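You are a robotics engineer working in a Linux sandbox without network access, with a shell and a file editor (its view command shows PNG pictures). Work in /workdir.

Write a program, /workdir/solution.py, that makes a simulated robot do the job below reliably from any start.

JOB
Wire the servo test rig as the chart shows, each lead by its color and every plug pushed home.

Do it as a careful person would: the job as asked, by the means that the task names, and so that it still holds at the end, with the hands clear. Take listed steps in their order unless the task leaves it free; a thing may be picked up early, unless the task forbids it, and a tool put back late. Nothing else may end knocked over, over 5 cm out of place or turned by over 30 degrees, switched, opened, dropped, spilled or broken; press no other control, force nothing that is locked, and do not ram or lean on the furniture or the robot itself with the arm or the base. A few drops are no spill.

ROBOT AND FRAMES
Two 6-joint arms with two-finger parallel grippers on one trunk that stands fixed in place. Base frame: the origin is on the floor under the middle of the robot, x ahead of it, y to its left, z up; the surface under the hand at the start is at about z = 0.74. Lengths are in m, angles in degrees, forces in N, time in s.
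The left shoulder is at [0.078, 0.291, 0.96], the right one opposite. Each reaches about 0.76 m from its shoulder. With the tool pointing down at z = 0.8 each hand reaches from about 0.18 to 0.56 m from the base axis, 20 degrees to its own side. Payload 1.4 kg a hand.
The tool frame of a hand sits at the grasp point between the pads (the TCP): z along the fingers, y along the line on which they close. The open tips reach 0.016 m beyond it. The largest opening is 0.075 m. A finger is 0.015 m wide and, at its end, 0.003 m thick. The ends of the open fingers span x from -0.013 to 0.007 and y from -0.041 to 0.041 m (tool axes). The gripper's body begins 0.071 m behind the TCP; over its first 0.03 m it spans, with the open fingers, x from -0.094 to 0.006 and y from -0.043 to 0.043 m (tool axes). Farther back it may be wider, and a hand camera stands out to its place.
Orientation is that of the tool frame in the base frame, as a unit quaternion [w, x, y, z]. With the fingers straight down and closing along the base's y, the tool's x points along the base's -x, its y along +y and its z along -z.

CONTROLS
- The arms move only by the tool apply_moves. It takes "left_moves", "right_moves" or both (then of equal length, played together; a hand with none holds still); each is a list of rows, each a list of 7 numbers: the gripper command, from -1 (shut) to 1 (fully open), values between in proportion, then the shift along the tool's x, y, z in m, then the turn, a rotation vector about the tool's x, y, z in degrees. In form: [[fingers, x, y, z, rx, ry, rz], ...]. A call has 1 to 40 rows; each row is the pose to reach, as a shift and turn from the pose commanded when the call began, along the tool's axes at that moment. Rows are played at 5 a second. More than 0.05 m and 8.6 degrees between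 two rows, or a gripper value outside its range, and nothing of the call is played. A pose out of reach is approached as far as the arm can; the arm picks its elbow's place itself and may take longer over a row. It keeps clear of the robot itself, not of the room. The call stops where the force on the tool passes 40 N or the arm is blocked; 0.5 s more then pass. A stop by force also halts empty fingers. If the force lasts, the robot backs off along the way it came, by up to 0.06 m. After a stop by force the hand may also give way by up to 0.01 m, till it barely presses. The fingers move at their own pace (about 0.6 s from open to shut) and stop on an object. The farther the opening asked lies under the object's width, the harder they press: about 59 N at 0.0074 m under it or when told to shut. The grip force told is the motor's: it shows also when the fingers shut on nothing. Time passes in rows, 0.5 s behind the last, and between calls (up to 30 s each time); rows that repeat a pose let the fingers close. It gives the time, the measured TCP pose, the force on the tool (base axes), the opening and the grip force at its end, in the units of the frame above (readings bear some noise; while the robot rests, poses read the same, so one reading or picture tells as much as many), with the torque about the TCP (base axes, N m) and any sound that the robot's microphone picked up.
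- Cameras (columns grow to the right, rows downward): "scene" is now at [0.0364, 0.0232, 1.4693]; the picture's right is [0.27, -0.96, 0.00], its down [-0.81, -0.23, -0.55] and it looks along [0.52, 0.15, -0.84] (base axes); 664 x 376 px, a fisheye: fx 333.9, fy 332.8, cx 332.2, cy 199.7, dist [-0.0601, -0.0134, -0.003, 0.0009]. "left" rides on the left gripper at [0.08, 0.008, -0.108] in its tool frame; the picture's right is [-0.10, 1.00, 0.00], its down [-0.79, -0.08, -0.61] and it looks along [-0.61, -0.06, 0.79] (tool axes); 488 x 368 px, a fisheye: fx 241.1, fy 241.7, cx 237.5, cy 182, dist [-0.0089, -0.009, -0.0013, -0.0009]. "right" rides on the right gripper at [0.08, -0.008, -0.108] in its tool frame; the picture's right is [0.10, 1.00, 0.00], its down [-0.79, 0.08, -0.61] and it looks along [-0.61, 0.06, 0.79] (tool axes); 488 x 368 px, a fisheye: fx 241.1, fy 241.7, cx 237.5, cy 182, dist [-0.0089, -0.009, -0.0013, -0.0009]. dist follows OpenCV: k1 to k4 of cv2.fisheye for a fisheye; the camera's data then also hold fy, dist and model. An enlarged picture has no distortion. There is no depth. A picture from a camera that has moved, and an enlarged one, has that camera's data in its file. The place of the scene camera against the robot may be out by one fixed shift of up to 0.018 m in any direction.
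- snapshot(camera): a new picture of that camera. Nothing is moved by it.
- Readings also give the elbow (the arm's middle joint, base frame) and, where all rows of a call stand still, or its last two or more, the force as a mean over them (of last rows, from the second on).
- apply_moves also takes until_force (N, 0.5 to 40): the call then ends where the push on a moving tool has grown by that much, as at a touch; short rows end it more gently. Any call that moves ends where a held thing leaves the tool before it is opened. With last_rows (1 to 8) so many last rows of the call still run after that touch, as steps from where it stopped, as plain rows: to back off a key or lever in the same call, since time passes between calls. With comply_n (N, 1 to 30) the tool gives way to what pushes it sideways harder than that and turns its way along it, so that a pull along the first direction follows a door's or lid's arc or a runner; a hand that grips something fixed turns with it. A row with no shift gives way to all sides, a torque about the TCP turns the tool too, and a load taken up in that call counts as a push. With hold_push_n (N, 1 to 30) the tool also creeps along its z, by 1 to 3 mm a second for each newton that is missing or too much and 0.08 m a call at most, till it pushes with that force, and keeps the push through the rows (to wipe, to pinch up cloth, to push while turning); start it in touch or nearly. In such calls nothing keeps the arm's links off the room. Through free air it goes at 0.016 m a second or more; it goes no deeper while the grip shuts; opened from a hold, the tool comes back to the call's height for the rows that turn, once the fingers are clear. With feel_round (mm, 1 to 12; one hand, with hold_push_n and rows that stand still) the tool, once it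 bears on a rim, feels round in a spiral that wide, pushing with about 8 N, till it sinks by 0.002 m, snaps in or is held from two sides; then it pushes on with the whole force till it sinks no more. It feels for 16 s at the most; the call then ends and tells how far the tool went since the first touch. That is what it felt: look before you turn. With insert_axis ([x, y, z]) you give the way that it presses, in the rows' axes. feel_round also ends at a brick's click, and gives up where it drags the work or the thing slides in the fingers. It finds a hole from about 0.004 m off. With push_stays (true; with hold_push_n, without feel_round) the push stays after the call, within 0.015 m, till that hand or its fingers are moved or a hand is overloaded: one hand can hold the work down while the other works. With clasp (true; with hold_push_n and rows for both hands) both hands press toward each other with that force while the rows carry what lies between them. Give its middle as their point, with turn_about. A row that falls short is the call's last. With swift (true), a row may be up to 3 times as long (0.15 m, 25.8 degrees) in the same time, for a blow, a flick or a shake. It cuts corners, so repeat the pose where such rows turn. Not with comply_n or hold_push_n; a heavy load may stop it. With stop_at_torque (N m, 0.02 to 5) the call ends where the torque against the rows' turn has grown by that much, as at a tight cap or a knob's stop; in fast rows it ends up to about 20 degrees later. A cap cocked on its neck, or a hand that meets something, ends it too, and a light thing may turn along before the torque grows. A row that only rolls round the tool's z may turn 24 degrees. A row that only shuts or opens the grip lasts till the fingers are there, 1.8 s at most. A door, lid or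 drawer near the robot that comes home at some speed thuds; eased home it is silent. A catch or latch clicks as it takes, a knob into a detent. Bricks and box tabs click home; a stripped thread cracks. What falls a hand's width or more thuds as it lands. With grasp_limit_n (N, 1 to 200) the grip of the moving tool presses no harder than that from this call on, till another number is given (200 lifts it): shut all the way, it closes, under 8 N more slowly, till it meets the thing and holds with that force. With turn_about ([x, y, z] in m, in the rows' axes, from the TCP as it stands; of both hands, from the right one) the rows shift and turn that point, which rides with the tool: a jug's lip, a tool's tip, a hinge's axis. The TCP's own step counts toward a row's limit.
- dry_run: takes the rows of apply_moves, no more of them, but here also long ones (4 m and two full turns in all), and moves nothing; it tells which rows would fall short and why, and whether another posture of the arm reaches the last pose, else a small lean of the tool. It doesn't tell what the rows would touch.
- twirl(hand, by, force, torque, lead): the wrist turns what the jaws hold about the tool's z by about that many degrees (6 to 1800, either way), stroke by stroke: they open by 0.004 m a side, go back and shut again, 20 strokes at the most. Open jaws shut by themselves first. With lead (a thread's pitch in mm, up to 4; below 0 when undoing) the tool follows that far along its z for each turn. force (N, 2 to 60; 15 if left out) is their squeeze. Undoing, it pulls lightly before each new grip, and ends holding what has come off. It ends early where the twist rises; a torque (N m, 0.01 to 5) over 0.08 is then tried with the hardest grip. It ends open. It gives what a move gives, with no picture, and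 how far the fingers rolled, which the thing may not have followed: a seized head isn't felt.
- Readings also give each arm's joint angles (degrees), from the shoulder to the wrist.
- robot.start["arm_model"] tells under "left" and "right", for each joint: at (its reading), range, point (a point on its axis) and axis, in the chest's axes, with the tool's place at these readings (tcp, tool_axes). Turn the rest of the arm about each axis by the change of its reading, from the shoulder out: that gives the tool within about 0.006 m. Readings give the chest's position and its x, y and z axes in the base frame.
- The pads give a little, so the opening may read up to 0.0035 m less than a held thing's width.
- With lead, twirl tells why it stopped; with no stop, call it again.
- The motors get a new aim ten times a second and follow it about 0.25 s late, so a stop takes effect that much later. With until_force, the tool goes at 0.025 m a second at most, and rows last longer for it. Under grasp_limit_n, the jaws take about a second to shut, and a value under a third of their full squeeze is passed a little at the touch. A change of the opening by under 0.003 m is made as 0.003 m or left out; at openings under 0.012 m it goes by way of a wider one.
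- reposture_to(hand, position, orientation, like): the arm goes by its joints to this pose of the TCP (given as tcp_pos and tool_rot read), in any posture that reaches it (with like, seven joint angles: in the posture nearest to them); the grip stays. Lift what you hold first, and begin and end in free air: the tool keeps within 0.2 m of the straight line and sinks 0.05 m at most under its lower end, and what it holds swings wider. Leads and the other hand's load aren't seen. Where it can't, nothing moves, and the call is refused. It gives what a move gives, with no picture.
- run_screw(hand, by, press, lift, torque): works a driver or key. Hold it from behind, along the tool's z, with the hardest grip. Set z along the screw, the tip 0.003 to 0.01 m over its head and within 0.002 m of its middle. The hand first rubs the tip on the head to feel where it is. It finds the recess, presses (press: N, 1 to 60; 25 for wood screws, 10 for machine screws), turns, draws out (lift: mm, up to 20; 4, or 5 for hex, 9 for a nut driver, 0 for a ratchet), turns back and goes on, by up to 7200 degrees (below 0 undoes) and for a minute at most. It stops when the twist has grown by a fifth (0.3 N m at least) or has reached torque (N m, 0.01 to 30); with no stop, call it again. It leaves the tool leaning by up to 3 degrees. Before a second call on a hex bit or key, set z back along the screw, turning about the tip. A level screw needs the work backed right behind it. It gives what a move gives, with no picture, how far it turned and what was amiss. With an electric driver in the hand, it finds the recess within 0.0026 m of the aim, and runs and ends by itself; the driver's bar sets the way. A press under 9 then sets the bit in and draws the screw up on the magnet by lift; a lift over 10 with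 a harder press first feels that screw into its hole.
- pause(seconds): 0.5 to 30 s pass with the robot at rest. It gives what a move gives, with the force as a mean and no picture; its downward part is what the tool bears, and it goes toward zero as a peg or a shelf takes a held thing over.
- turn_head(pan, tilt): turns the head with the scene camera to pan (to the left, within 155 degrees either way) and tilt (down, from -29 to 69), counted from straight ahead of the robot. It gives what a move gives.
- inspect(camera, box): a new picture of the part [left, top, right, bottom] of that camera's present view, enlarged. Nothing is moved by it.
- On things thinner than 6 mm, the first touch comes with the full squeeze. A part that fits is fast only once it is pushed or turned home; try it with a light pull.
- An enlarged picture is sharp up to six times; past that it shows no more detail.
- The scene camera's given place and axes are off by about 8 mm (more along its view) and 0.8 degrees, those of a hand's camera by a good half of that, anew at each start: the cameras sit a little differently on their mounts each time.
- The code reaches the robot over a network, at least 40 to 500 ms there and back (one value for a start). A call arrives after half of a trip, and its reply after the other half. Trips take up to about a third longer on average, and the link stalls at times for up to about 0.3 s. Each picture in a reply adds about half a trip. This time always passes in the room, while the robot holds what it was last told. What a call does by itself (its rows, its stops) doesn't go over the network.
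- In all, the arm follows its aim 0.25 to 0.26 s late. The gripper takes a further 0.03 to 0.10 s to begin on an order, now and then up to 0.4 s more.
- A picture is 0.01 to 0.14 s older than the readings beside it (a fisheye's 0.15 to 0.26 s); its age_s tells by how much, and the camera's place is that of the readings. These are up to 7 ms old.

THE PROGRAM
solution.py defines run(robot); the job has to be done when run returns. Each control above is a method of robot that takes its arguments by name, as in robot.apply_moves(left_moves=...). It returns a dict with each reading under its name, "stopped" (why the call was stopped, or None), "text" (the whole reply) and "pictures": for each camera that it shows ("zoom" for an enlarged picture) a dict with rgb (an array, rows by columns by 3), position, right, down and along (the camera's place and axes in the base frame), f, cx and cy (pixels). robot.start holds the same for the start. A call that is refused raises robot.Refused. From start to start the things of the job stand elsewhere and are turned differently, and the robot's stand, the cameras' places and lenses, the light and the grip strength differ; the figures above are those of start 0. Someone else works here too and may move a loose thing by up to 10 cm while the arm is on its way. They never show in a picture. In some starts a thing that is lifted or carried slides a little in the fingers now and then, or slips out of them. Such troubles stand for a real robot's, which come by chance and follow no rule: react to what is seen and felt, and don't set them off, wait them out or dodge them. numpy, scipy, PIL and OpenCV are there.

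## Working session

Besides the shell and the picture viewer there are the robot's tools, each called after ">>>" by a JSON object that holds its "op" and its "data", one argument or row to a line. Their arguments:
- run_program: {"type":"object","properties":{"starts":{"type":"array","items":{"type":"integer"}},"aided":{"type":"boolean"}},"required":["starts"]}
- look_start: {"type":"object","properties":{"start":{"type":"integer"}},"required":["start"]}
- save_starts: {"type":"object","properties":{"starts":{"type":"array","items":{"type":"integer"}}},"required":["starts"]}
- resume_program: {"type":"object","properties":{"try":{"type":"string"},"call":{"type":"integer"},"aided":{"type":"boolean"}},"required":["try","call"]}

Start 0 reads:
time_s: 0.0
left_tcp_pos: [0.2923, 0.158, 0.9958]
left_tool_rot: [-0.002, 0.007, 1.0, -0.006]
left_force: [-0.1, 1.1, -0.3]
left_ft_torque: [-0.02, 0.01, 0.0]
left_grip_width: 0.0749
left_gripper_force: 0.0
left_joint angles: [26.9, 8.4, 0.0, 92.0, 79.4, 89.3, 26.1]
left_elbow: [0.1123, 0.2728, 1.221]
right_tcp_pos: [0.3093, -0.121, 0.9964]
right_tool_rot: [-0.003, -0.006, 1.0, 0.007]
right_force: [0.1, 0.1, 0.0]
right_ft_torque: [-0.01, -0.01, 0.01]
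right_grip_width: 0.0749
right_gripper_force: 0.2
right_joint angles: [31.1, 15.8, 0.0, 82.9, 81.2, 89.2, 30.4]
right_elbow: [0.1389, -0.253, 1.2141]
chest position: [-0.0001, 0.0, 0.96]
chest axes: [[1.0, 0.0, 0.0], [0.0, 1.0, 0.0], [0.0, 0.0, 1.0]]
head pan, tilt: [15.7, 57.0]
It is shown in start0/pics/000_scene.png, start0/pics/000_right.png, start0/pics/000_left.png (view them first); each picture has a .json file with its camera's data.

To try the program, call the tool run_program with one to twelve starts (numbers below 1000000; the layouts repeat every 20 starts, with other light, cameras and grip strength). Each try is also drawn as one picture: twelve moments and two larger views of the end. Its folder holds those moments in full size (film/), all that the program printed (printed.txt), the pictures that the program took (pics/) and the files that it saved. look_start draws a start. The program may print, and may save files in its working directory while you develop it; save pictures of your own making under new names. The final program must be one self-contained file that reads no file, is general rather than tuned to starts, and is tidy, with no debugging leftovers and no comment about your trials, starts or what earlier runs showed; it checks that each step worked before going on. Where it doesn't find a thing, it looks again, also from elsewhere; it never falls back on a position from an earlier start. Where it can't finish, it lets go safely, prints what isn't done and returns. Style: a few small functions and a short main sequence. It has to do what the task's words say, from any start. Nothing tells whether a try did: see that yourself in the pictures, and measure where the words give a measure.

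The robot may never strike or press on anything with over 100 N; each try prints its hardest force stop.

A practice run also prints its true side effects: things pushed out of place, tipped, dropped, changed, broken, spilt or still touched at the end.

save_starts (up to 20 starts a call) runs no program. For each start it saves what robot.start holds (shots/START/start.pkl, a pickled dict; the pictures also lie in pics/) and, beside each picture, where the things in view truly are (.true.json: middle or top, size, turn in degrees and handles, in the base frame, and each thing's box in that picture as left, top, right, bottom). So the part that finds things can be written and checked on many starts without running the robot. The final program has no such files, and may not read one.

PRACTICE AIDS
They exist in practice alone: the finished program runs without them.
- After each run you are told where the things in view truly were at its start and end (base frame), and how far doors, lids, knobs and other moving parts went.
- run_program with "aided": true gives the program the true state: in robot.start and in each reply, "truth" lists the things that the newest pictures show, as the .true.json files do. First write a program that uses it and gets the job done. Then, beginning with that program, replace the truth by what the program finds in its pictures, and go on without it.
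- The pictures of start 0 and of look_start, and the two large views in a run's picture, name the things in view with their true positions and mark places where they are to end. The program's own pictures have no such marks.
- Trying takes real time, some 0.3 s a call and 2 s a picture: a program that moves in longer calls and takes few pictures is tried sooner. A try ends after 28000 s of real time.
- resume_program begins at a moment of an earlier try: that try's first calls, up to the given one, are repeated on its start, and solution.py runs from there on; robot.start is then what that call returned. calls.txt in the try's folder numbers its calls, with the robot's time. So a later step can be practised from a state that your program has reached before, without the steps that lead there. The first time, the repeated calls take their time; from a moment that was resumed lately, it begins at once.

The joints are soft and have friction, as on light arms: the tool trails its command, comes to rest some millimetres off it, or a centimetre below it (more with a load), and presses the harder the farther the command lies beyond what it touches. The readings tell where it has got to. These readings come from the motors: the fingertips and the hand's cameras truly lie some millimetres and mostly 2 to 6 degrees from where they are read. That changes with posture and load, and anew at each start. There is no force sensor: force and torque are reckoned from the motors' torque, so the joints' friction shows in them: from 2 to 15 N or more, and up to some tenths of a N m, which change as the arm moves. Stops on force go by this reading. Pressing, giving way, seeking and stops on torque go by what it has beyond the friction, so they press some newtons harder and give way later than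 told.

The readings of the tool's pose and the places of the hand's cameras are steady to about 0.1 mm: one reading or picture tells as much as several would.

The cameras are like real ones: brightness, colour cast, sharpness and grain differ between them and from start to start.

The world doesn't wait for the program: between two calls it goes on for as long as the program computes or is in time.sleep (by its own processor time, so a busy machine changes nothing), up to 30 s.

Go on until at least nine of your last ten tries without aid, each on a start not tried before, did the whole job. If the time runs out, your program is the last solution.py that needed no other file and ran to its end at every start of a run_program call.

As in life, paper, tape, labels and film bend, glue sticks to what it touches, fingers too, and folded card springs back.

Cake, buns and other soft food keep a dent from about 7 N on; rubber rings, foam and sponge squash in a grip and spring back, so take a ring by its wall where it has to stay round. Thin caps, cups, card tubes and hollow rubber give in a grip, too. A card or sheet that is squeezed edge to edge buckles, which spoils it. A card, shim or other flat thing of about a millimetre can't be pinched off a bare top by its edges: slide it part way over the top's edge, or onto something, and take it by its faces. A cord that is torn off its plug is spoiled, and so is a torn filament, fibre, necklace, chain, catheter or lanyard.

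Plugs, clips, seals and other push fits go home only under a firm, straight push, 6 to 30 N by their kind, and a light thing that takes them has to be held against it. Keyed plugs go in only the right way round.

```bash
cd /workdir; ls -laR . | head -50; cat start0/pics/*.json; nproc; free -g; python3 -c "import cv2, scipy, numpy; print(cv2.__version__, scipy.__version__, numpy.__version__)"; pip list 2>/dev/null
```

```text
.:
total 16
drwxr-xr-x  4 agent agent 4096 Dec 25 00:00 .
drwxr-xr-x 22 root  root  4096 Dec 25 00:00 ..
drwxr-xr-x  2 agent agent 4096 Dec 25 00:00 pics
drwxr-xr-x  3 agent agent 4096 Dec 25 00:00 start0

./pics:
total 8
drwxr-xr-x 2 agent agent 4096 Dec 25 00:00 .
drwxr-xr-x 4 agent agent 4096 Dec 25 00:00 ..

./start0:
total 12
drwxr-xr-x 3 agent agent 4096 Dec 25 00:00 .
drwxr-xr-x 4 agent agent 4096 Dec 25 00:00 ..
drwxr-xr-x 2 agent agent 4096 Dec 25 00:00 pics

./start0/pics:
total 952
drwxr-xr-x 2 agent agent   4096 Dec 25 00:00 .
drwxr-xr-x 3 agent agent   4096 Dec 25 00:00 ..
-rw-r--r-- 1 agent agent    277 Jan  1  1970 000_left.json
-rw-r--r-- 1 agent agent 278165 Jan  1  1970 000_left.png
-rw-r--r-- 1 agent agent    275 Jan  1  1970 000_right.json
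-rw-r--r-- 1 agent agent 275405 Jan  1  1970 000_right.png
-rw-r--r-- 1 agent agent    275 Jan  1  1970 000_scene.json
-rw-r--r-- 1 agent agent 396650 Jan  1  1970 000_scene.png
{"position": [0.2116, 0.168, 1.1022], "right": [0.1121, 0.9936, -0.0109], "down": [0.7869, -0.0821, 0.6116], "along": [0.6068, -0.0772, -0.7911], "f": 241.1, "cx": 237.5, "cy": 182.0, "fy": 241.7, "dist": [-0.0089, -0.009, -0.0013, -0.0009], "model": "fisheye", "age_s": 0.183}{"position": [0.2305, -0.1306, 1.1051], "right": [-0.1082, 0.994, 0.0138], "down": [0.7883, 0.0774, 0.6104], "along": [0.6057, 0.0769, -0.792], "f": 241.1, "cx": 237.5, "cy": 182.0, "fy": 241.7, "dist": [-0.0089, -0.009, -0.0013, -0.0009], "model": "fisheye", "age_s": 0.185}{"position": [0.0364, 0.0232, 1.4693], "right": [0.2713, -0.9625, 0.0], "down": [-0.8069, -0.2274, -0.5452], "along": [0.5247, 0.1479, -0.8383], "f": 333.9, "cx": 332.2, "cy": 199.7, "fy": 332.8, "dist": [-0.0601, -0.0134, -0.003, 0.0009], "model": "fisheye", "age_s": 0.188}2
               total        used        free      shared  buff/cache   available
Mem:               3           0           3           0           0           3
Swap:              0           0           0
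4.12.0 1.16.1 2.3.5
```

View /workdir/start0/pics/000_scene.png

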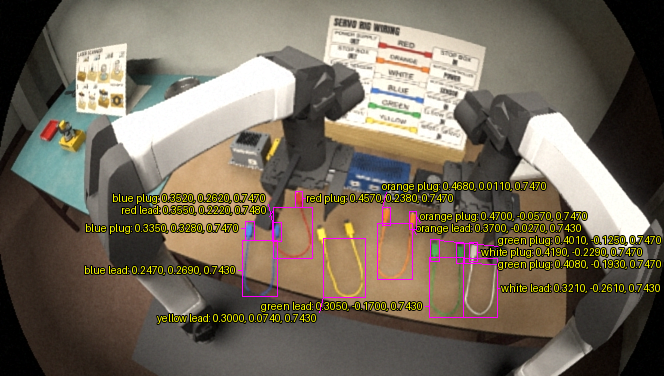

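View /workdir/start0/pics/000_right.png

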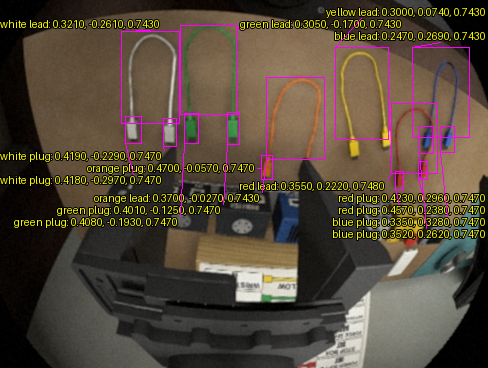

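View /workdir/start0/pics/000_left.png

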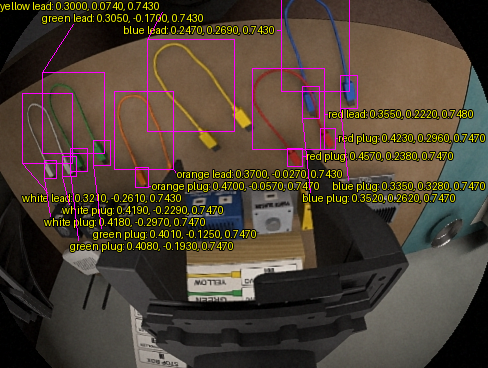

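>>> {"op": "save_starts", "data": {
  "starts": [0,1,2,3,4,5,6,7,8,9,10,11,12,13,14,15,16,17,18,19]
}}

```text
shots/0: start.pkl, pics/000_scene.true.json, pics/000_right.true.json, pics/000_left.true.json
shots/1: start.pkl, pics/000_scene.true.json, pics/000_right.true.json, pics/000_left.true.json
shots/2: start.pkl, pics/000_scene.true.json, pics/000_right.true.json, pics/000_left.true.json
shots/3: start.pkl, pics/000_scene.true.json, pics/000_right.true.json, pics/000_left.true.json
shots/4: start.pkl, pics/000_scene.true.json, pics/000_right.true.json, pics/000_left.true.json
shots/5: start.pkl, pics/000_scene.true.json, pics/000_right.true.json, pics/000_left.true.json
shots/6: start.pkl, pics/000_scene.true.json, pics/000_right.true.json, pics/000_left.true.json
shots/7: start.pkl, pics/000_scene.true.json, pics/000_right.true.json, pics/000_left.true.json
shots/8: start.pkl, pics/000_scene.true.json, pics/000_right.true.json, pics/000_left.true.json
shots/9: start.pkl, pics/000_scene.true.json, pics/000_right.true.json, pics/000_left.true.json
shots/10: start.pkl, pics/000_scene.true.json, pics/000_right.true.json, pics/000_left.true.json
shots/11: start.pkl, pics/000_scene.true.json, pics/000_right.true.json, pics/000_left.true.json
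shots/12: start.pkl, pics/000_scene.true.json, pics/000_right.true.json, pics/000_left.true.json
shots/13: start.pkl, pics/000_scene.true.json, pics/000_right.true.json, pics/000_left.true.json
shots/14: start.pkl, pics/000_scene.true.json, pics/000_right.true.json, pics/000_left.true.json
shots/15: start.pkl, pics/000_scene.true.json, pics/000_right.true.json, pics/000_left.true.json
shots/16: start.pkl, pics/000_scene.true.json, pics/000_right.true.json, pics/000_left.true.json
shots/17: start.pkl, pics/000_scene.true.json, pics/000_right.true.json, pics/000_left.true.json
shots/18: start.pkl, pics/000_scene.true.json, pics/000_right.true.json, pics/000_left.true.json
shots/19: start.pkl, pics/000_scene.true.json, pics/000_right.true.json, pics/000_left.true.json
```

>>> {"op": "look_start", "data": {
  "start": 1
}}

```text
time_s: 0.0
left_tcp_pos: [0.268, 0.0526, 0.9965]
left_tool_rot: [0.004, 0.007, 1.0, -0.001]
left_force: [-1.2, 0.2, -0.4]
left_ft_torque: [0.0, 0.0, -0.01]
left_grip_width: 0.075
left_gripper_force: 0.0
left_joint angles: [44.7, 17.8, 0.0, 80.0, 81.7, 90.3, 43.8]
left_elbow: [0.1321, 0.229, 1.211]
right_tcp_pos: [0.3309, -0.2144, 0.9956]
right_tool_rot: [-0.001, -0.004, 1.0, 0.005]
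right_force: [0.1, 0.7, -0.3]
right_ft_torque: [0.03, -0.03, 0.01]
right_grip_width: 0.075
right_gripper_force: 0.0
right_joint angles: [15.0, 11.9, 0.0, 87.8, 80.1, 89.4, 14.4]
right_elbow: [0.1319, -0.2808, 1.2179]
chest position: [-0.0001, 0.0001, 0.96]
chest axes: [[1.0, 0.0, 0.0], [0.0, 1.0, 0.0], [0.0, 0.0, 1.0]]
head pan, tilt: [24.3, 52.8]
pictures: runs/002_start1/pics/000_scene.png, runs/002_start1/pics/000_right.png, runs/002_start1/pics/000_left.png
```

```bash
cd /workdir; ls shots/0 shots/0/pics; cat shots/0/pics/000_scene.true.json; echo; python3 -c "
import pickle
s=pickle.load(open('shots/0/start.pkl','rb'))
for k,v in s.items():
    if k=='pictures':
        for c,p in v.items(): print(c,{a:(b if a!='rgb' else b.shape) for a,b in p.items()})
    else: print(k,repr(v))
"
```

```text
shots/0:
pics
start.pkl

shots/0/pics:
000_left.json
000_left.png
000_left.true.json
000_right.json
000_right.png
000_right.true.json
000_scene.json
000_scene.png
000_scene.true.json
{"time_s": 0.0, "things": [{"name": "red lead", "centre": [0.355, 0.222, 0.748], "corners": [[0.299, 0.224, 0.749], [0.329, 0.174, 0.742], [0.438, 0.226, 0.747], [0.404, 0.285, 0.747]], "top_z": 0.758, "box": [273, 207, 312, 258]}, {"name": "red plug", "centre": [0.423, 0.296, 0.747], "size": [0.014, 0.014, 0.05], "yaw": -60.0, "tilt": 90, "foot_top_z": [0.74, 0.754]}, {"name": "red plug", "centre": [0.457, 0.238, 0.747], "size": [0.014, 0.014, 0.05], "yaw": -60.0, "tilt": 90, "foot_top_z": [0.74, 0.754], "box": [295, 191, 302, 207]}, {"name": "orange lead", "centre": [0.37, -0.027, 0.743], "corners": [[0.313, -0.005, 0.742], [0.315, -0.047, 0.742], [0.447, -0.058, 0.747], [0.445, 0.01, 0.747]], "top_z": 0.747, "box": [377, 223, 412, 279]}, {"name": "orange plug", "centre": [0.468, 0.011, 0.747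], "size": [0.014, 0.014, 0.05], "yaw": -88.0, "tilt": 90, "foot_top_z": [0.74, 0.754], "box": [382, 207, 390, 225]}, {"name": "orange plug", "centre": [0.47, -0.057, 0.747], "size": [0.014, 0.014, 0.05], "yaw": -88.0, "tilt": 90, "foot_top_z": [0.74, 0.754], "box": [409, 211, 416, 229]}, {"name": "white lead", "centre": [0.321, -0.261, 0.743], "corners": [[0.268, -0.28, 0.742], [0.395, -0.297, 0.747], [0.397, -0.229, 0.747], [0.278, -0.229, 0.742]], "top_z": 0.747, "box": [463, 258, 497, 317]}, {"name": "white plug", "centre": [0.419, -0.229, 0.747], "size": [0.017, 0.014, 0.049], "yaw": -91.0, "tilt": 90, "foot_top_z": [0.74, 0.754], "box": [469, 242, 477, 261]}, {"name": "white plug", "centre": [0.418, -0.297, 0.747], "size": [0.017, 0.014, 0.049], "yaw": -91.0, "tilt": 90, "foot_top_z": [0.74, 0.754]}, {"name": "blue lead", "centre": [0.247, 0.269, 0.743], "corners": [[0.188, 0.272, 0.741], [0.199, 0.233, 0.742], [0.329, 0.256, 0.747], [0.311, 0.321, 0.747]], "top_z": 0.747, "box": [242, 240, 277, 296]}, {"name": "blue plug", "centre": [0.335, 0.328, 0.747], "size": [0.017, 0.014, 0.053], "yaw": -75.0, "tilt": 90, "foot_top_z": [0.74, 0.754], "box": [245, 221, 254, 240]}, {"name": "blue plug", "centre": [0.352, 0.262, 0.747], "size": [0.017, 0.014, 0.053], "yaw": -75.0, "tilt": 90, "foot_top_z": [0.74, 0.754], "box": [272, 222, 281, 241]}, {"name": "green lead", "centre": [0.305, -0.17, 0.743], "corners": [[0.255, -0.147, 0.742], [0.256, -0.196, 0.742], [0.384, -0.195, 0.747], [0.377, -0.128, 0.747]], "top_z": 0.747, "box": [429, 257, 463, 317]}, {"name": "green plug", "centre": [0.401, -0.125, 0.747], "size": [0.017, 0.014, 0.053], "yaw": -84.0, "tilt": 90, "foot_top_z": [0.74, 0.754], "box": [430, 239, 439, 261]}, {"name": "green plug", "centre": [0.408, -0.193, 0.747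], "size": [0.017, 0.014, 0.053], "yaw": -84.0, "tilt": 90, "foot_top_z": [0.74, 0.754], "box": [456, 243, 464, 263]}, {"name": "yellow lead", "centre": [0.3, 0.074, 0.743], "corners": [[0.24, 0.068, 0.742], [0.26, 0.032, 0.742], [0.384, 0.08, 0.747], [0.351, 0.14, 0.747]], "top_z": 0.747, "box": [323, 238, 365, 297]}]}
stopped None
text 'time_s: 0.0\nleft_tcp_pos: [0.2923, 0.158, 0.9958]\nleft_tool_rot: [-0.002, 0.007, 1.0, -0.006]\nleft_force: [-0.1, 1.1, -0.3]\nleft_ft_torque: [-0.02, 0.01, 0.0]\nleft_grip_width: 0.0749\nleft_gripper_force: 0.0\nleft_joint angles: [26.9, 8.4, 0.0, 92.0, 79.4, 89.3, 26.1]\nleft_elbow: [0.1123, 0.2728, 1.221]\nright_tcp_pos: [0.3093, -0.121, 0.9964]\nright_tool_rot: [-0.003, -0.006, 1.0, 0.007]\nright_force: [0.1, 0.1, 0.0]\nright_ft_torque: [-0.01, -0.01, 0.01]\nright_grip_width: 0.0749\nright_gripper_force: 0.2\nright_joint angles: [31.1, 15.8, 0.0, 82.9, 81.2, 89.2, 30.4]\nright_elbow: [0.1389, -0.253, 1.2141]\nchest position: [-0.0001, 0.0, 0.96]\nchest axes: [[1.0, 0.0, 0.0], [0.0, 1.0, 0.0], [0.0, 0.0, 1.0]]\nhead pan, tilt: [15.7, 57.0]'
time_s 0.0
left_tcp_pos [0.2923, 0.158, 0.9958]
left_tool_rot [-0.002, 0.007, 1.0, -0.006]
left_force [-0.1, 1.1, -0.3]
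left_ft_torque [-0.02, 0.01, 0.0]
left_grip_width 0.0749
left_gripper_force 0.0
left_joint angles [26.9, 8.4, 0.0, 92.0, 79.4, 89.3, 26.1]
left_elbow [0.1123, 0.2728, 1.221]
right_tcp_pos [0.3093, -0.121, 0.9964]
right_tool_rot [-0.003, -0.006, 1.0, 0.007]
right_force [0.1, 0.1, 0.0]
right_ft_torque [-0.01, -0.01, 0.01]
right_grip_width 0.0749
right_gripper_force 0.2
right_joint angles [31.1, 15.8, 0.0, 82.9, 81.2, 89.2, 30.4]
right_elbow [0.1389, -0.253, 1.2141]
chest position [-0.0001, 0.0, 0.96]
chest axes [[1.0, 0.0, 0.0], [0.0, 1.0, 0.0], [0.0, 0.0, 1.0]]
head pan, tilt [15.7, 57.0]
scene {'position': array([0.0364, 0.0232, 1.4693]), 'right': array([ 0.2713, -0.9625,  0.    ]), 'down': array([-0.8069, -0.2274, -0.5452]), 'along': array([ 0.5247,  0.1479, -0.8383]), 'f': 333.9, 'cx': 332.2, 'cy': 199.7, 'fy': 332.8, 'dist': array([-0.0601, -0.0134, -0.003 ,  0.0009]), 'model': 'fisheye', 'age_s': 0.188, 'rgb': (376, 664, 3)}
right {'position': array([ 0.2305, -0.1306,  1.1051]), 'right': array([-0.1082,  0.994 ,  0.0138]), 'down': array([0.7883, 0.0774, 0.6104]), 'along': array([ 0.6057,  0.0769, -0.792 ]), 'f': 241.1, 'cx': 237.5, 'cy': 182.0, 'fy': 241.7, 'dist': array([-0.0089, -0.009 , -0.0013, -0.0009]), 'model': 'fisheye', 'age_s': 0.185, 'rgb': (368, 488, 3)}
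left {'position': array([0.2116, 0.168 , 1.1022]), 'right': array([ 0.1121,  0.9936, -0.0109]), 'down': array([ 0.7869, -0.0821,  0.6116]), 'along': array([ 0.6068, -0.0772, -0.7911]), 'f': 241.1, 'cx': 237.5, 'cy': 182.0, 'fy': 241.7, 'dist': array([-0.0089, -0.009 , -0.0013, -0.0009]), 'model': 'fisheye', 'age_s': 0.183, 'rgb': (368, 488, 3)}
arm_model {'left': {'at': [26.93, 8.4, 0.0, 92.05, 79.41, 89.34, 26.14], 'range': [[-148.0, 173.0], [-88.0, 118.0], [0.0, 0.0], [2.0, 175.0], [-88.0, 88.0], [2.0, 178.0], [-118.0, 118.0]], 'point': [[0.06, 0.3, -0.0409], [0.0778, 0.2909, 0.0], [0.0778, 0.2909, 0.0], [0.1122, 0.2734, 0.2612], [0.3367, 0.1594, 0.2757], [0.3721, 0.1415, 0.2018], [0.3368, 0.159, 0.1664]], 'axis': [[0.0, 0.0, -1.0], [0.4529, 0.8916, 0.0], [0.0, 0.0, 0.0], [0.4529, 0.8916, 0.0], [0.4529, 0.8916, 0.0], [0.8916, -0.4529, 0.0024], [0.0031, 0.0114, 0.9999]], 'slides': [False, False, False, False, False, False, False], 'tcp': [0.2924, 0.1581, 0.0356], 'tool_axes': [[-0.9999, 0.0138, 0.003], [0.0138, 0.9998, -0.0114], [-0.0031, -0.0114, -0.9999]]}, 'right': {'at': [31.08, 15.77, 0.0, 82.88, 81.18, 89.2, 30.41], 'range': [[-148.0, 173.0], [-88.0, 118.0], [0.0, 0.0], [2.0, 175.0], [-88.0, 88.0], [2.0, 178.0], [-118.0, 118.0]], 'point': [[0.06, -0.3, -0.0409], [0.0771, -0.2897, 0.0], [0.0771, -0.2897, 0.0], [0.1386, -0.2526, 0.2541], [0.3537, -0.1229, 0.2765], [0.3878, -0.1024, 0.2026], [0.3538, -0.1223, 0.1672]], 'axis': [[0.0, 0.0, 1.0], [-0.5163, 0.8564, 0.0], [0.0, 0.0, 0.0], [-0.5163, 0.8564, 0.0], [-0.5163, 0.8564, 0.0], [-0.8564, -0.5163, -0.0028], [-0.0048, 0.0134, -0.9999]], 'slides': [False, False, False, False, False, False, False], 'tcp': [0.3091, -0.1211, 0.0364], 'tool_axes': [[-0.9999, -0.0118, 0.0047], [-0.0117, 0.9998, 0.0135], [-0.0048, 0.0134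, -0.9999]]}}
```

```bash
cd /workdir; mkdir -p tmp; python3 -c "
from PIL import Image
for g in range(4):
    W=Image.new('RGB',(664*2,376*3))
    for i in range(5):
        im=Image.open(f'shots/{g*5+i}/pics/000_scene.png')
        W.paste(im,((i%2)*664,(i//2)*376))
    W.save(f'tmp/m{g}.png')
"
```

```text
(no output)
```

View /workdir/tmp/m0.png

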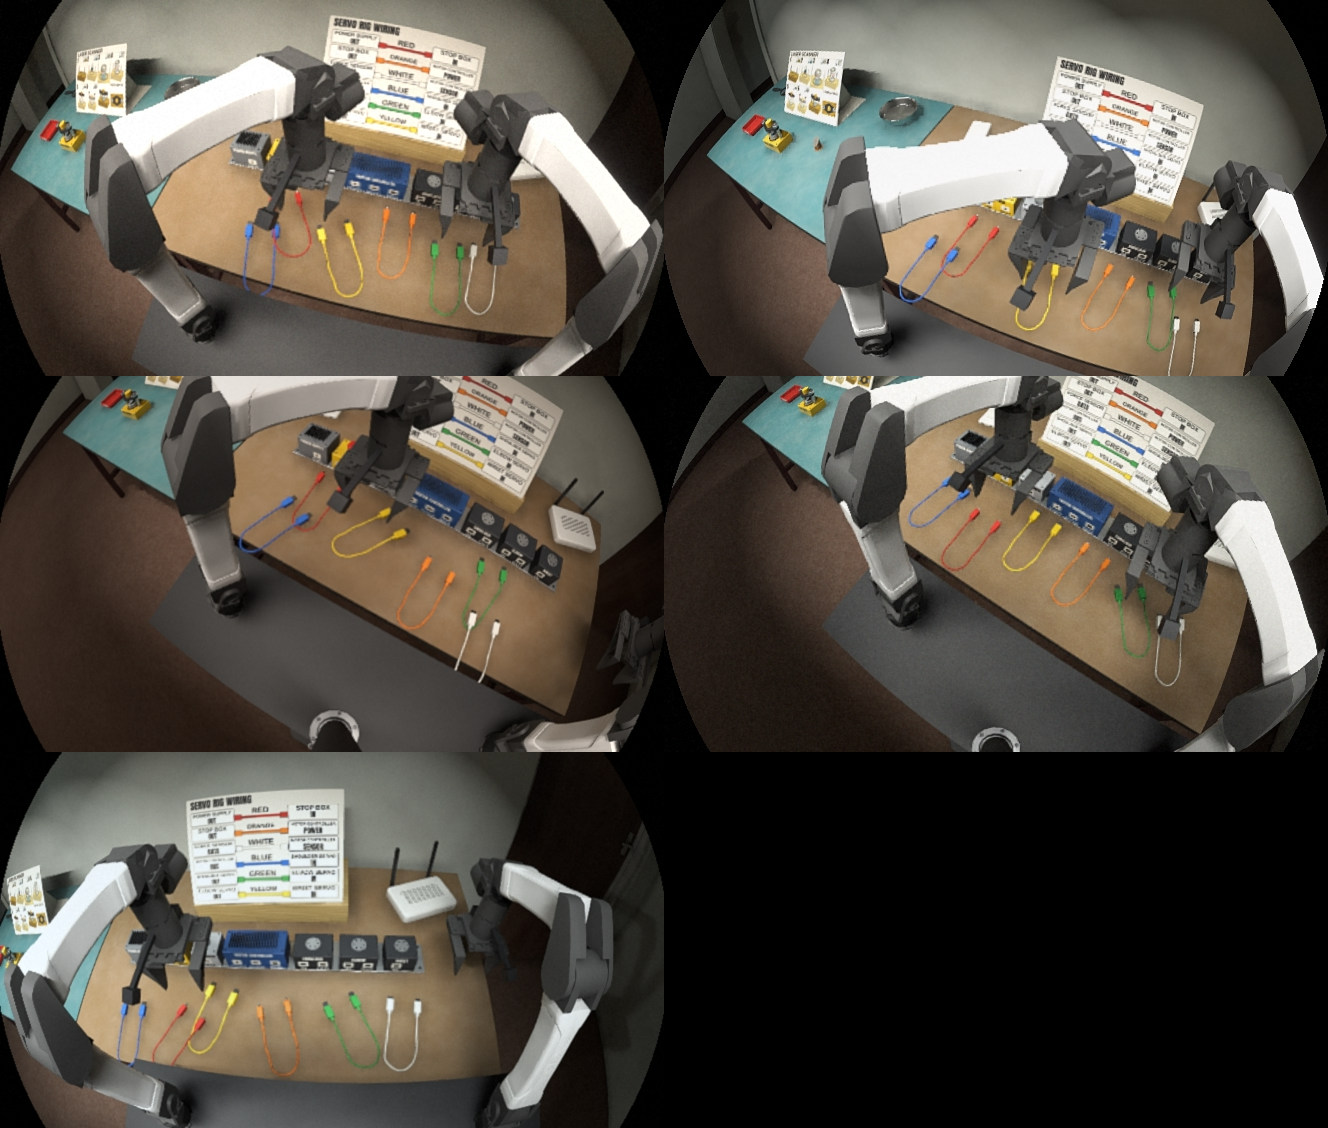

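View /workdir/tmp/m1.png

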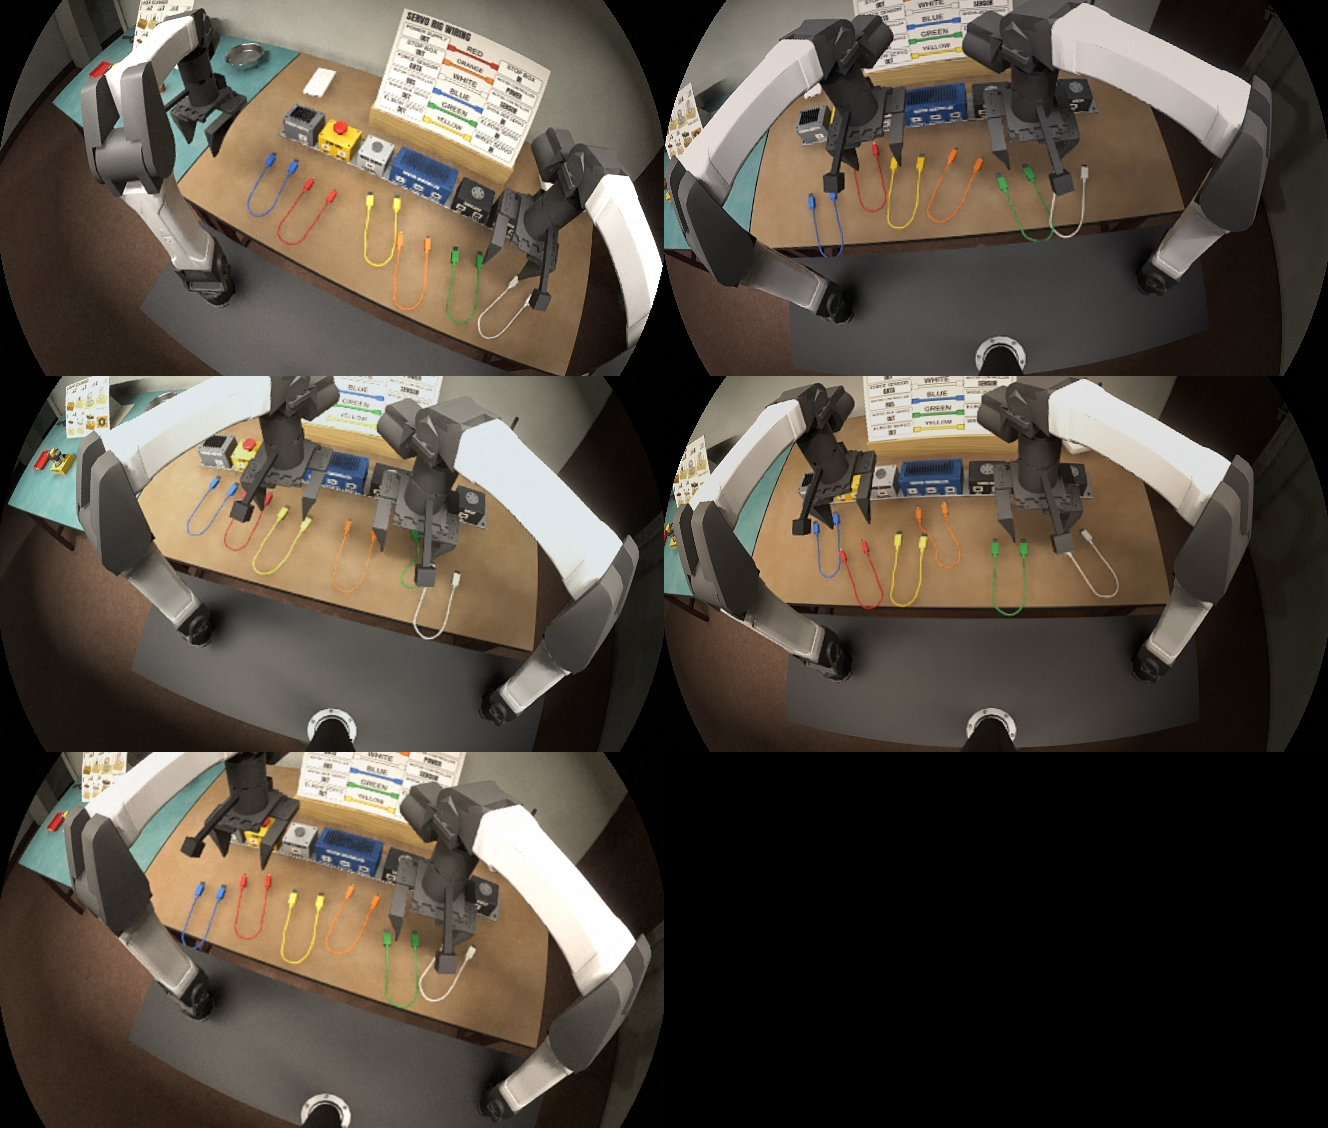

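View /workdir/tmp/m2.png

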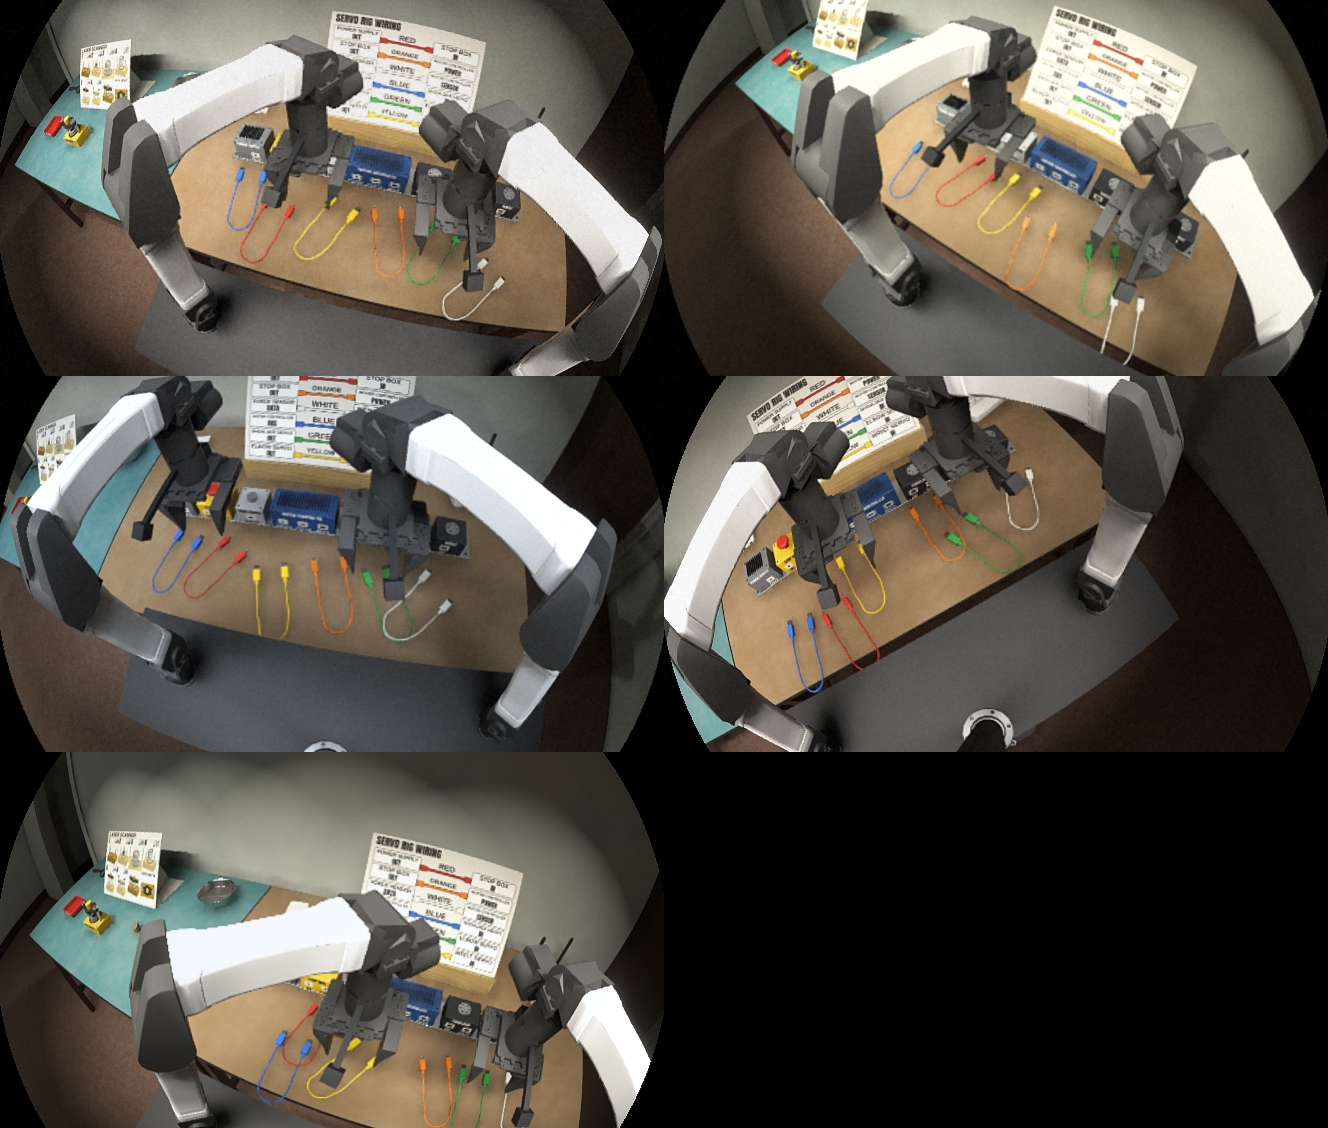

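View /workdir/tmp/m3.png

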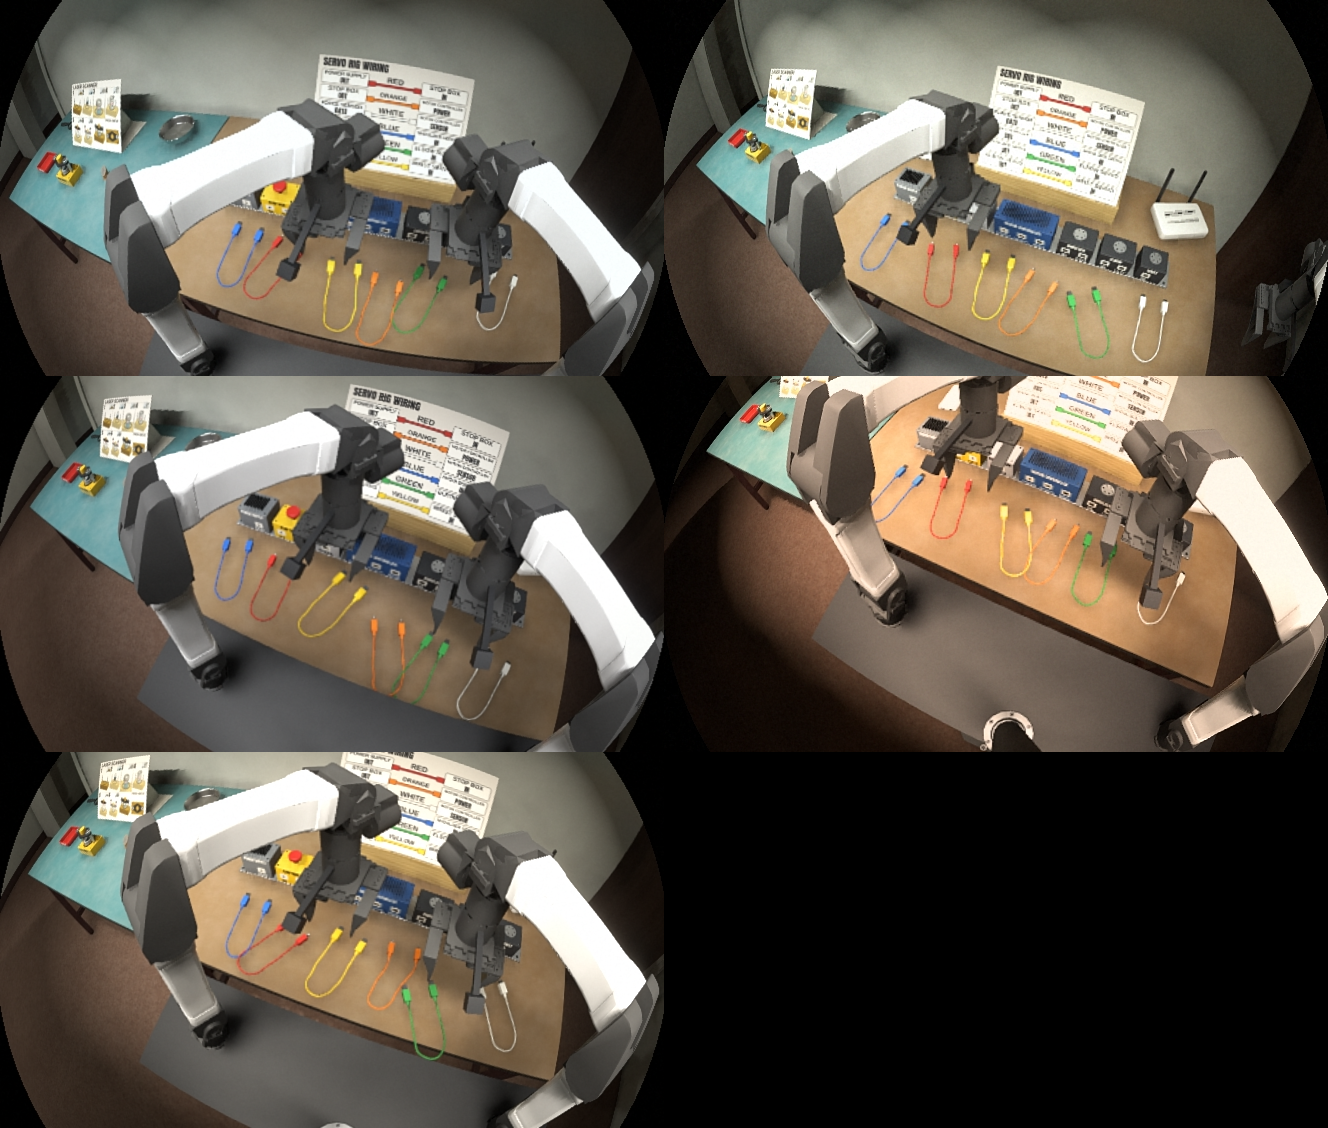

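```bash
cd /workdir; python3 -c "
import json,pickle
names=set()
for i in range(20):
    T={}
    for c in ['scene','left','right']:
        for t in json.load(open(f'shots/{i}/pics/000_{c}.true.json'))['things']:
            names.add(t['name'])
            T[(t['name'],tuple(t.get('centre',t.get('top',[]))))]=t
    s=pickle.load(open(f'shots/{i}/start.pkl','rb'))
    print(i, s['left_tcp_pos'], s['right_tcp_pos'], s['head pan, tilt'], s['chest position'])
    print('   ',' '.join(f\"{k[0][:3]}({k[1][0]:.2f},{k[1][1]:.2f},{k[1][2]:.3f},{t.get('yaw'):.0f})\" for k,t in sorted(T.items()) if 'plug' in k[0]))
print(names)
"
```

```text
0 [0.2923, 0.158, 0.9958] [0.3093, -0.121, 0.9964] [15.7, 57.0] [-0.0001, 0.0, 0.96]
    blu(0.34,0.33,0.747,-75) blu(0.35,0.26,0.747,-75) gre(0.40,-0.12,0.747,-84) gre(0.41,-0.19,0.747,-84) ora(0.47,0.01,0.747,-88) ora(0.47,-0.06,0.747,-88) red(0.42,0.30,0.747,-60) red(0.46,0.24,0.747,-60) whi(0.42,-0.30,0.747,-91) whi(0.42,-0.23,0.747,-91)
1 [0.268, 0.0526, 0.9965] [0.3309, -0.2144, 0.9956] [24.3, 52.8] [-0.0001, 0.0001, 0.96]
    blu(0.35,0.29,0.747,-97) blu(0.36,0.36,0.747,-97) gre(0.45,-0.22,0.747,-73) gre(0.47,-0.28,0.747,-73) ora(0.45,-0.15,0.747,-103) ora(0.47,-0.09,0.747,-103) red(0.46,0.23,0.747,-98) red(0.47,0.29,0.747,-99) whi(0.37,-0.31,0.747,-82) whi(0.38,-0.38,0.747,-82)
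2 [0.3002, 0.1419, 0.9958] [0.2653, -0.4554, 0.992] [30.8, 68.8] [0.0, -0.0002, 0.9598]
    blu(0.34,0.32,0.747,-111) blu(0.36,0.38,0.747,-112) gre(0.46,-0.13,0.747,-79) gre(0.47,-0.20,0.747,-80) ora(0.39,-0.07,0.747,-93) ora(0.39,0.00,0.747,-93) red(0.48,0.35,0.747,-88) red(0.48,0.28,0.747,-88) whi(0.32,-0.16,0.747,-81) whi(0.33,-0.23,0.747,-81)
3 [0.3055, 0.2509, 0.9951] [0.2717, -0.0541, 1.0194] [34.5, 65.8] [0.0001, -0.0, 0.96]
    blu(0.43,0.44,0.747,-99) blu(0.44,0.51,0.747,-99) gre(0.41,-0.05,0.747,-52) gre(0.45,-0.10,0.747,-52) ora(0.46,0.02,0.747,-95) ora(0.47,0.09,0.747,-95) red(0.39,0.38,0.747,-89) red(0.39,0.31,0.747,-89) whi(0.41,-0.18,0.747,-65) whi(0.44,-0.24,0.747,-65)
4 [0.285, 0.2715, 0.995] [0.397, -0.2975, 0.883] [2.2, 55.7] [-0.0, -0.0, 0.9599]
    blu(0.32,0.59,0.747,-86) blu(0.32,0.52,0.747,-86) gre(0.36,0.02,0.747,-65) gre(0.39,-0.04,0.747,-65) ora(0.35,0.18,0.747,-74) ora(0.37,0.12,0.747,-74) red(0.30,0.33,0.747,-118) red(0.34,0.39,0.747,-118) whi(0.37,-0.20,0.747,-96) whi(0.38,-0.13,0.747,-96)
5 [0.2607, 0.4603, 0.9935] [0.2983, -0.1479, 0.9952] [28.7, 60.2] [-0.0001, 0.0, 0.9601]
    blu(0.43,0.44,0.747,-83) blu(0.44,0.37,0.747,-83) gre(0.40,-0.10,0.747,-75) gre(0.42,-0.16,0.747,-75) ora(0.38,0.04,0.747,-72) ora(0.40,-0.02,0.747,-72) red(0.41,0.24,0.747,-92) red(0.41,0.31,0.747,-92) whi(0.38,-0.34,0.747,-116) whi(0.41,-0.28,0.747,-116)
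6 [0.2861, 0.1736, 0.9952] [0.26, -0.0845, 0.9958] [-6.1, 68.8] [-0.0001, 0.0, 0.96]
    blu(0.34,0.45,0.747,-75) blu(0.35,0.39,0.747,-75) gre(0.33,-0.04,0.747,-74) gre(0.35,-0.11,0.747,-73) ora(0.39,0.01,0.747,-118) ora(0.42,0.07,0.747,-118) red(0.45,0.34,0.747,-75) red(0.46,0.27,0.747,-75) whi(0.34,-0.24,0.747,-103) whi(0.35,-0.18,0.747,-105)
7 [0.2847, 0.1742, 0.9956] [0.2679, -0.0447, 0.9955] [15.5, 68.8] [0.0001, -0.0002, 0.9599]
    blu(0.45,0.42,0.747,-101) blu(0.47,0.49,0.747,-101) gre(0.44,-0.08,0.747,-65) gre(0.47,-0.14,0.747,-65) ora(0.41,0.02,0.747,-91) ora(0.42,0.09,0.747,-91) red(0.45,0.31,0.747,-93) red(0.45,0.38,0.747,-93) whi(0.35,-0.20,0.747,-95) whi(0.35,-0.13,0.747,-95)
8 [0.3013, 0.2543, 0.995] [0.2642, -0.067, 0.9955] [-0.7, 68.8] [0.0003, -0.0001, 0.96]
    blu(0.44,0.49,0.747,-67) blu(0.47,0.43,0.747,-67) gre(0.36,-0.08,0.747,-91) gre(0.36,-0.01,0.747,-91) ora(0.46,0.19,0.747,-79) ora(0.48,0.12,0.747,-79) red(0.35,0.38,0.747,-60) red(0.37,0.32,0.747,-62) whi(0.36,-0.18,0.747,-59) whi(0.40,-0.24,0.747,-59)
9 [0.299, 0.2626, 1.0311] [0.2671, -0.0462, 0.9961] [19.0, 68.8] [0.0001, 0.0001, 0.96]
    blu(0.34,0.51,0.747,-83) blu(0.35,0.44,0.747,-82) gre(0.37,-0.00,0.747,-73) gre(0.39,-0.07,0.747,-73) ora(0.45,0.05,0.747,-96) ora(0.46,0.12,0.747,-96) red(0.40,0.40,0.747,-73) red(0.42,0.33,0.747,-73) whi(0.40,-0.21,0.747,-107) whi(0.42,-0.14,0.747,-107)
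10 [0.2962, 0.152, 0.9962] [0.2569, -0.0918, 0.9953] [16.1, 58.4] [0.0, 0.0001, 0.9598]
    blu(0.47,0.42,0.747,-82) blu(0.47,0.35,0.747,-82) gre(0.43,-0.18,0.747,-111) gre(0.45,-0.12,0.747,-111) ora(0.44,0.04,0.747,-76) ora(0.46,-0.03,0.747,-76) red(0.39,0.25,0.747,-98) red(0.40,0.31,0.747,-98) whi(0.33,-0.31,0.747,-129) whi(0.37,-0.26,0.747,-129)
11 [0.3077, 0.2869, 0.9948] [0.2691, -0.004, 0.9965] [33.5, 58.7] [0.0001, 0.0, 0.96]
    blu(0.41,0.59,0.747,-83) blu(0.42,0.53,0.747,-83) gre(0.39,0.04,0.747,-61) gre(0.42,-0.02,0.747,-61) ora(0.37,0.21,0.747,-78) ora(0.39,0.14,0.747,-78) red(0.45,0.35,0.747,-107) red(0.47,0.41,0.747,-107) whi(0.31,-0.07,0.747,-72) whi(0.33,-0.14,0.747,-72)
12 [0.2858, 0.2728, 1.0162] [0.2695, -0.0228, 0.9969] [10.6, 64.9] [0.0002, -0.0001, 0.9601]
    blu(0.39,0.43,0.747,-105) blu(0.41,0.49,0.747,-105) gre(0.37,-0.02,0.747,-61) gre(0.39,-0.07,0.747,-56) ora(0.38,0.11,0.747,-71) ora(0.40,0.04,0.747,-71) red(0.37,0.29,0.747,-121) red(0.40,0.35,0.747,-121) whi(0.33,-0.21,0.747,-128) whi(0.40,-0.15,0.747,-124)
13 [0.2696, 0.0496, 0.9976] [0.2835, -0.1744, 0.9951] [-31.5, 68.8] [0.0, 0.0002, 0.9599]
    blu(0.36,0.27,0.747,-101) blu(0.37,0.33,0.747,-101) gre(0.36,-0.14,0.747,-67) gre(0.39,-0.21,0.747,-67) ora(0.47,-0.09,0.747,-87) ora(0.48,-0.16,0.747,-87) red(0.34,0.22,0.747,-81) red(0.35,0.15,0.747,-81) whi(0.43,-0.40,0.747,-113) whi(0.45,-0.34,0.747,-113)
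14 [0.2644, 0.0722, 0.9974] [0.2839, -0.1759, 0.9947] [20.0, 48.4] [-0.0002, 0.0001, 0.9597]
    blu(0.35,0.21,0.747,-90) blu(0.35,0.28,0.747,-90) gre(0.41,-0.25,0.747,-90) gre(0.41,-0.18,0.747,-88) ora(0.41,-0.07,0.747,-72) ora(0.43,-0.14,0.747,-73) red(0.45,0.17,0.747,-105) red(0.47,0.23,0.747,-105) whi(0.42,-0.31,0.747,-87) whi(0.43,-0.38,0.747,-87)
15 [0.3067, 0.1192, 0.9973] [0.3089, -0.1244, 0.9951] [12.9, 52.9] [-0.0001, -0.0, 0.9601]
    blu(0.44,0.33,0.747,-92) blu(0.45,0.40,0.747,-92) gre(0.41,-0.16,0.747,-111) gre(0.43,-0.10,0.747,-111) ora(0.38,-0.06,0.747,-95) ora(0.39,0.01,0.747,-93) red(0.41,0.21,0.747,-110) red(0.44,0.27,0.747,-110) whi(0.45,-0.38,0.747,-108) whi(0.47,-0.31,0.747,-108)
16 [0.3164, 0.2354, 0.996] [0.2871, -0.42, 0.9943] [22.0, 48.9] [-0.0001, 0.0001, 0.9599]
    blu(0.43,0.54,0.747,-89) blu(0.43,0.48,0.747,-89) gre(0.40,-0.02,0.747,-60) gre(0.44,-0.08,0.747,-60) ora(0.42,0.03,0.747,-101) ora(0.43,0.10,0.747,-101) red(0.40,0.37,0.747,-69) red(0.43,0.30,0.747,-69) whi(0.46,-0.21,0.747,-87) whi(0.46,-0.28,0.747,-87)
17 [0.2992, 0.1527, 0.9957] [0.2637, -0.0764, 0.9954] [22.2, 59.1] [-0.0001, -0.0, 0.9599]
    blu(0.39,0.51,0.747,-72) blu(0.41,0.45,0.747,-72) gre(0.34,-0.12,0.747,-99) gre(0.34,-0.07,0.747,-106) ora(0.33,0.06,0.747,-69) ora(0.35,-0.01,0.747,-68) red(0.40,0.36,0.747,-85) red(0.40,0.29,0.747,-85) whi(0.34,-0.29,0.747,-104) whi(0.36,-0.23,0.747,-104)
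18 [0.3082, 0.2458, 0.9951] [0.2653, -0.0563, 0.996] [26.3, 68.8] [-0.0002, -0.0001, 0.96]
    blu(0.41,0.48,0.747,-97) blu(0.42,0.55,0.747,-97) gre(0.43,0.01,0.747,-85) gre(0.44,-0.06,0.747,-85) ora(0.43,0.11,0.747,-100) ora(0.44,0.05,0.747,-95) red(0.43,0.41,0.747,-75) red(0.45,0.35,0.747,-75) whi(0.45,-0.26,0.747,-101) whi(0.46,-0.19,0.747,-101)
19 [0.2984, 0.1446, 0.9963] [0.2645, -0.0721, 0.9955] [20.7, 63.5] [0.0001, -0.0, 0.9601]
    blu(0.43,0.45,0.747,-85) blu(0.43,0.38,0.747,-84) gre(0.32,-0.04,0.747,-60) gre(0.35,-0.10,0.747,-60) ora(0.42,0.04,0.747,-84) ora(0.43,-0.03,0.747,-84) red(0.37,0.25,0.747,-117) red(0.39,0.31,0.747,-122) whi(0.39,-0.22,0.747,-59) whi(0.42,-0.28,0.747,-59)
{'red lead', 'green lead', 'blue plug', 'red plug', 'orange plug', 'yellow lead', 'white plug', 'white lead', 'blue lead', 'orange lead', 'green plug'}
```

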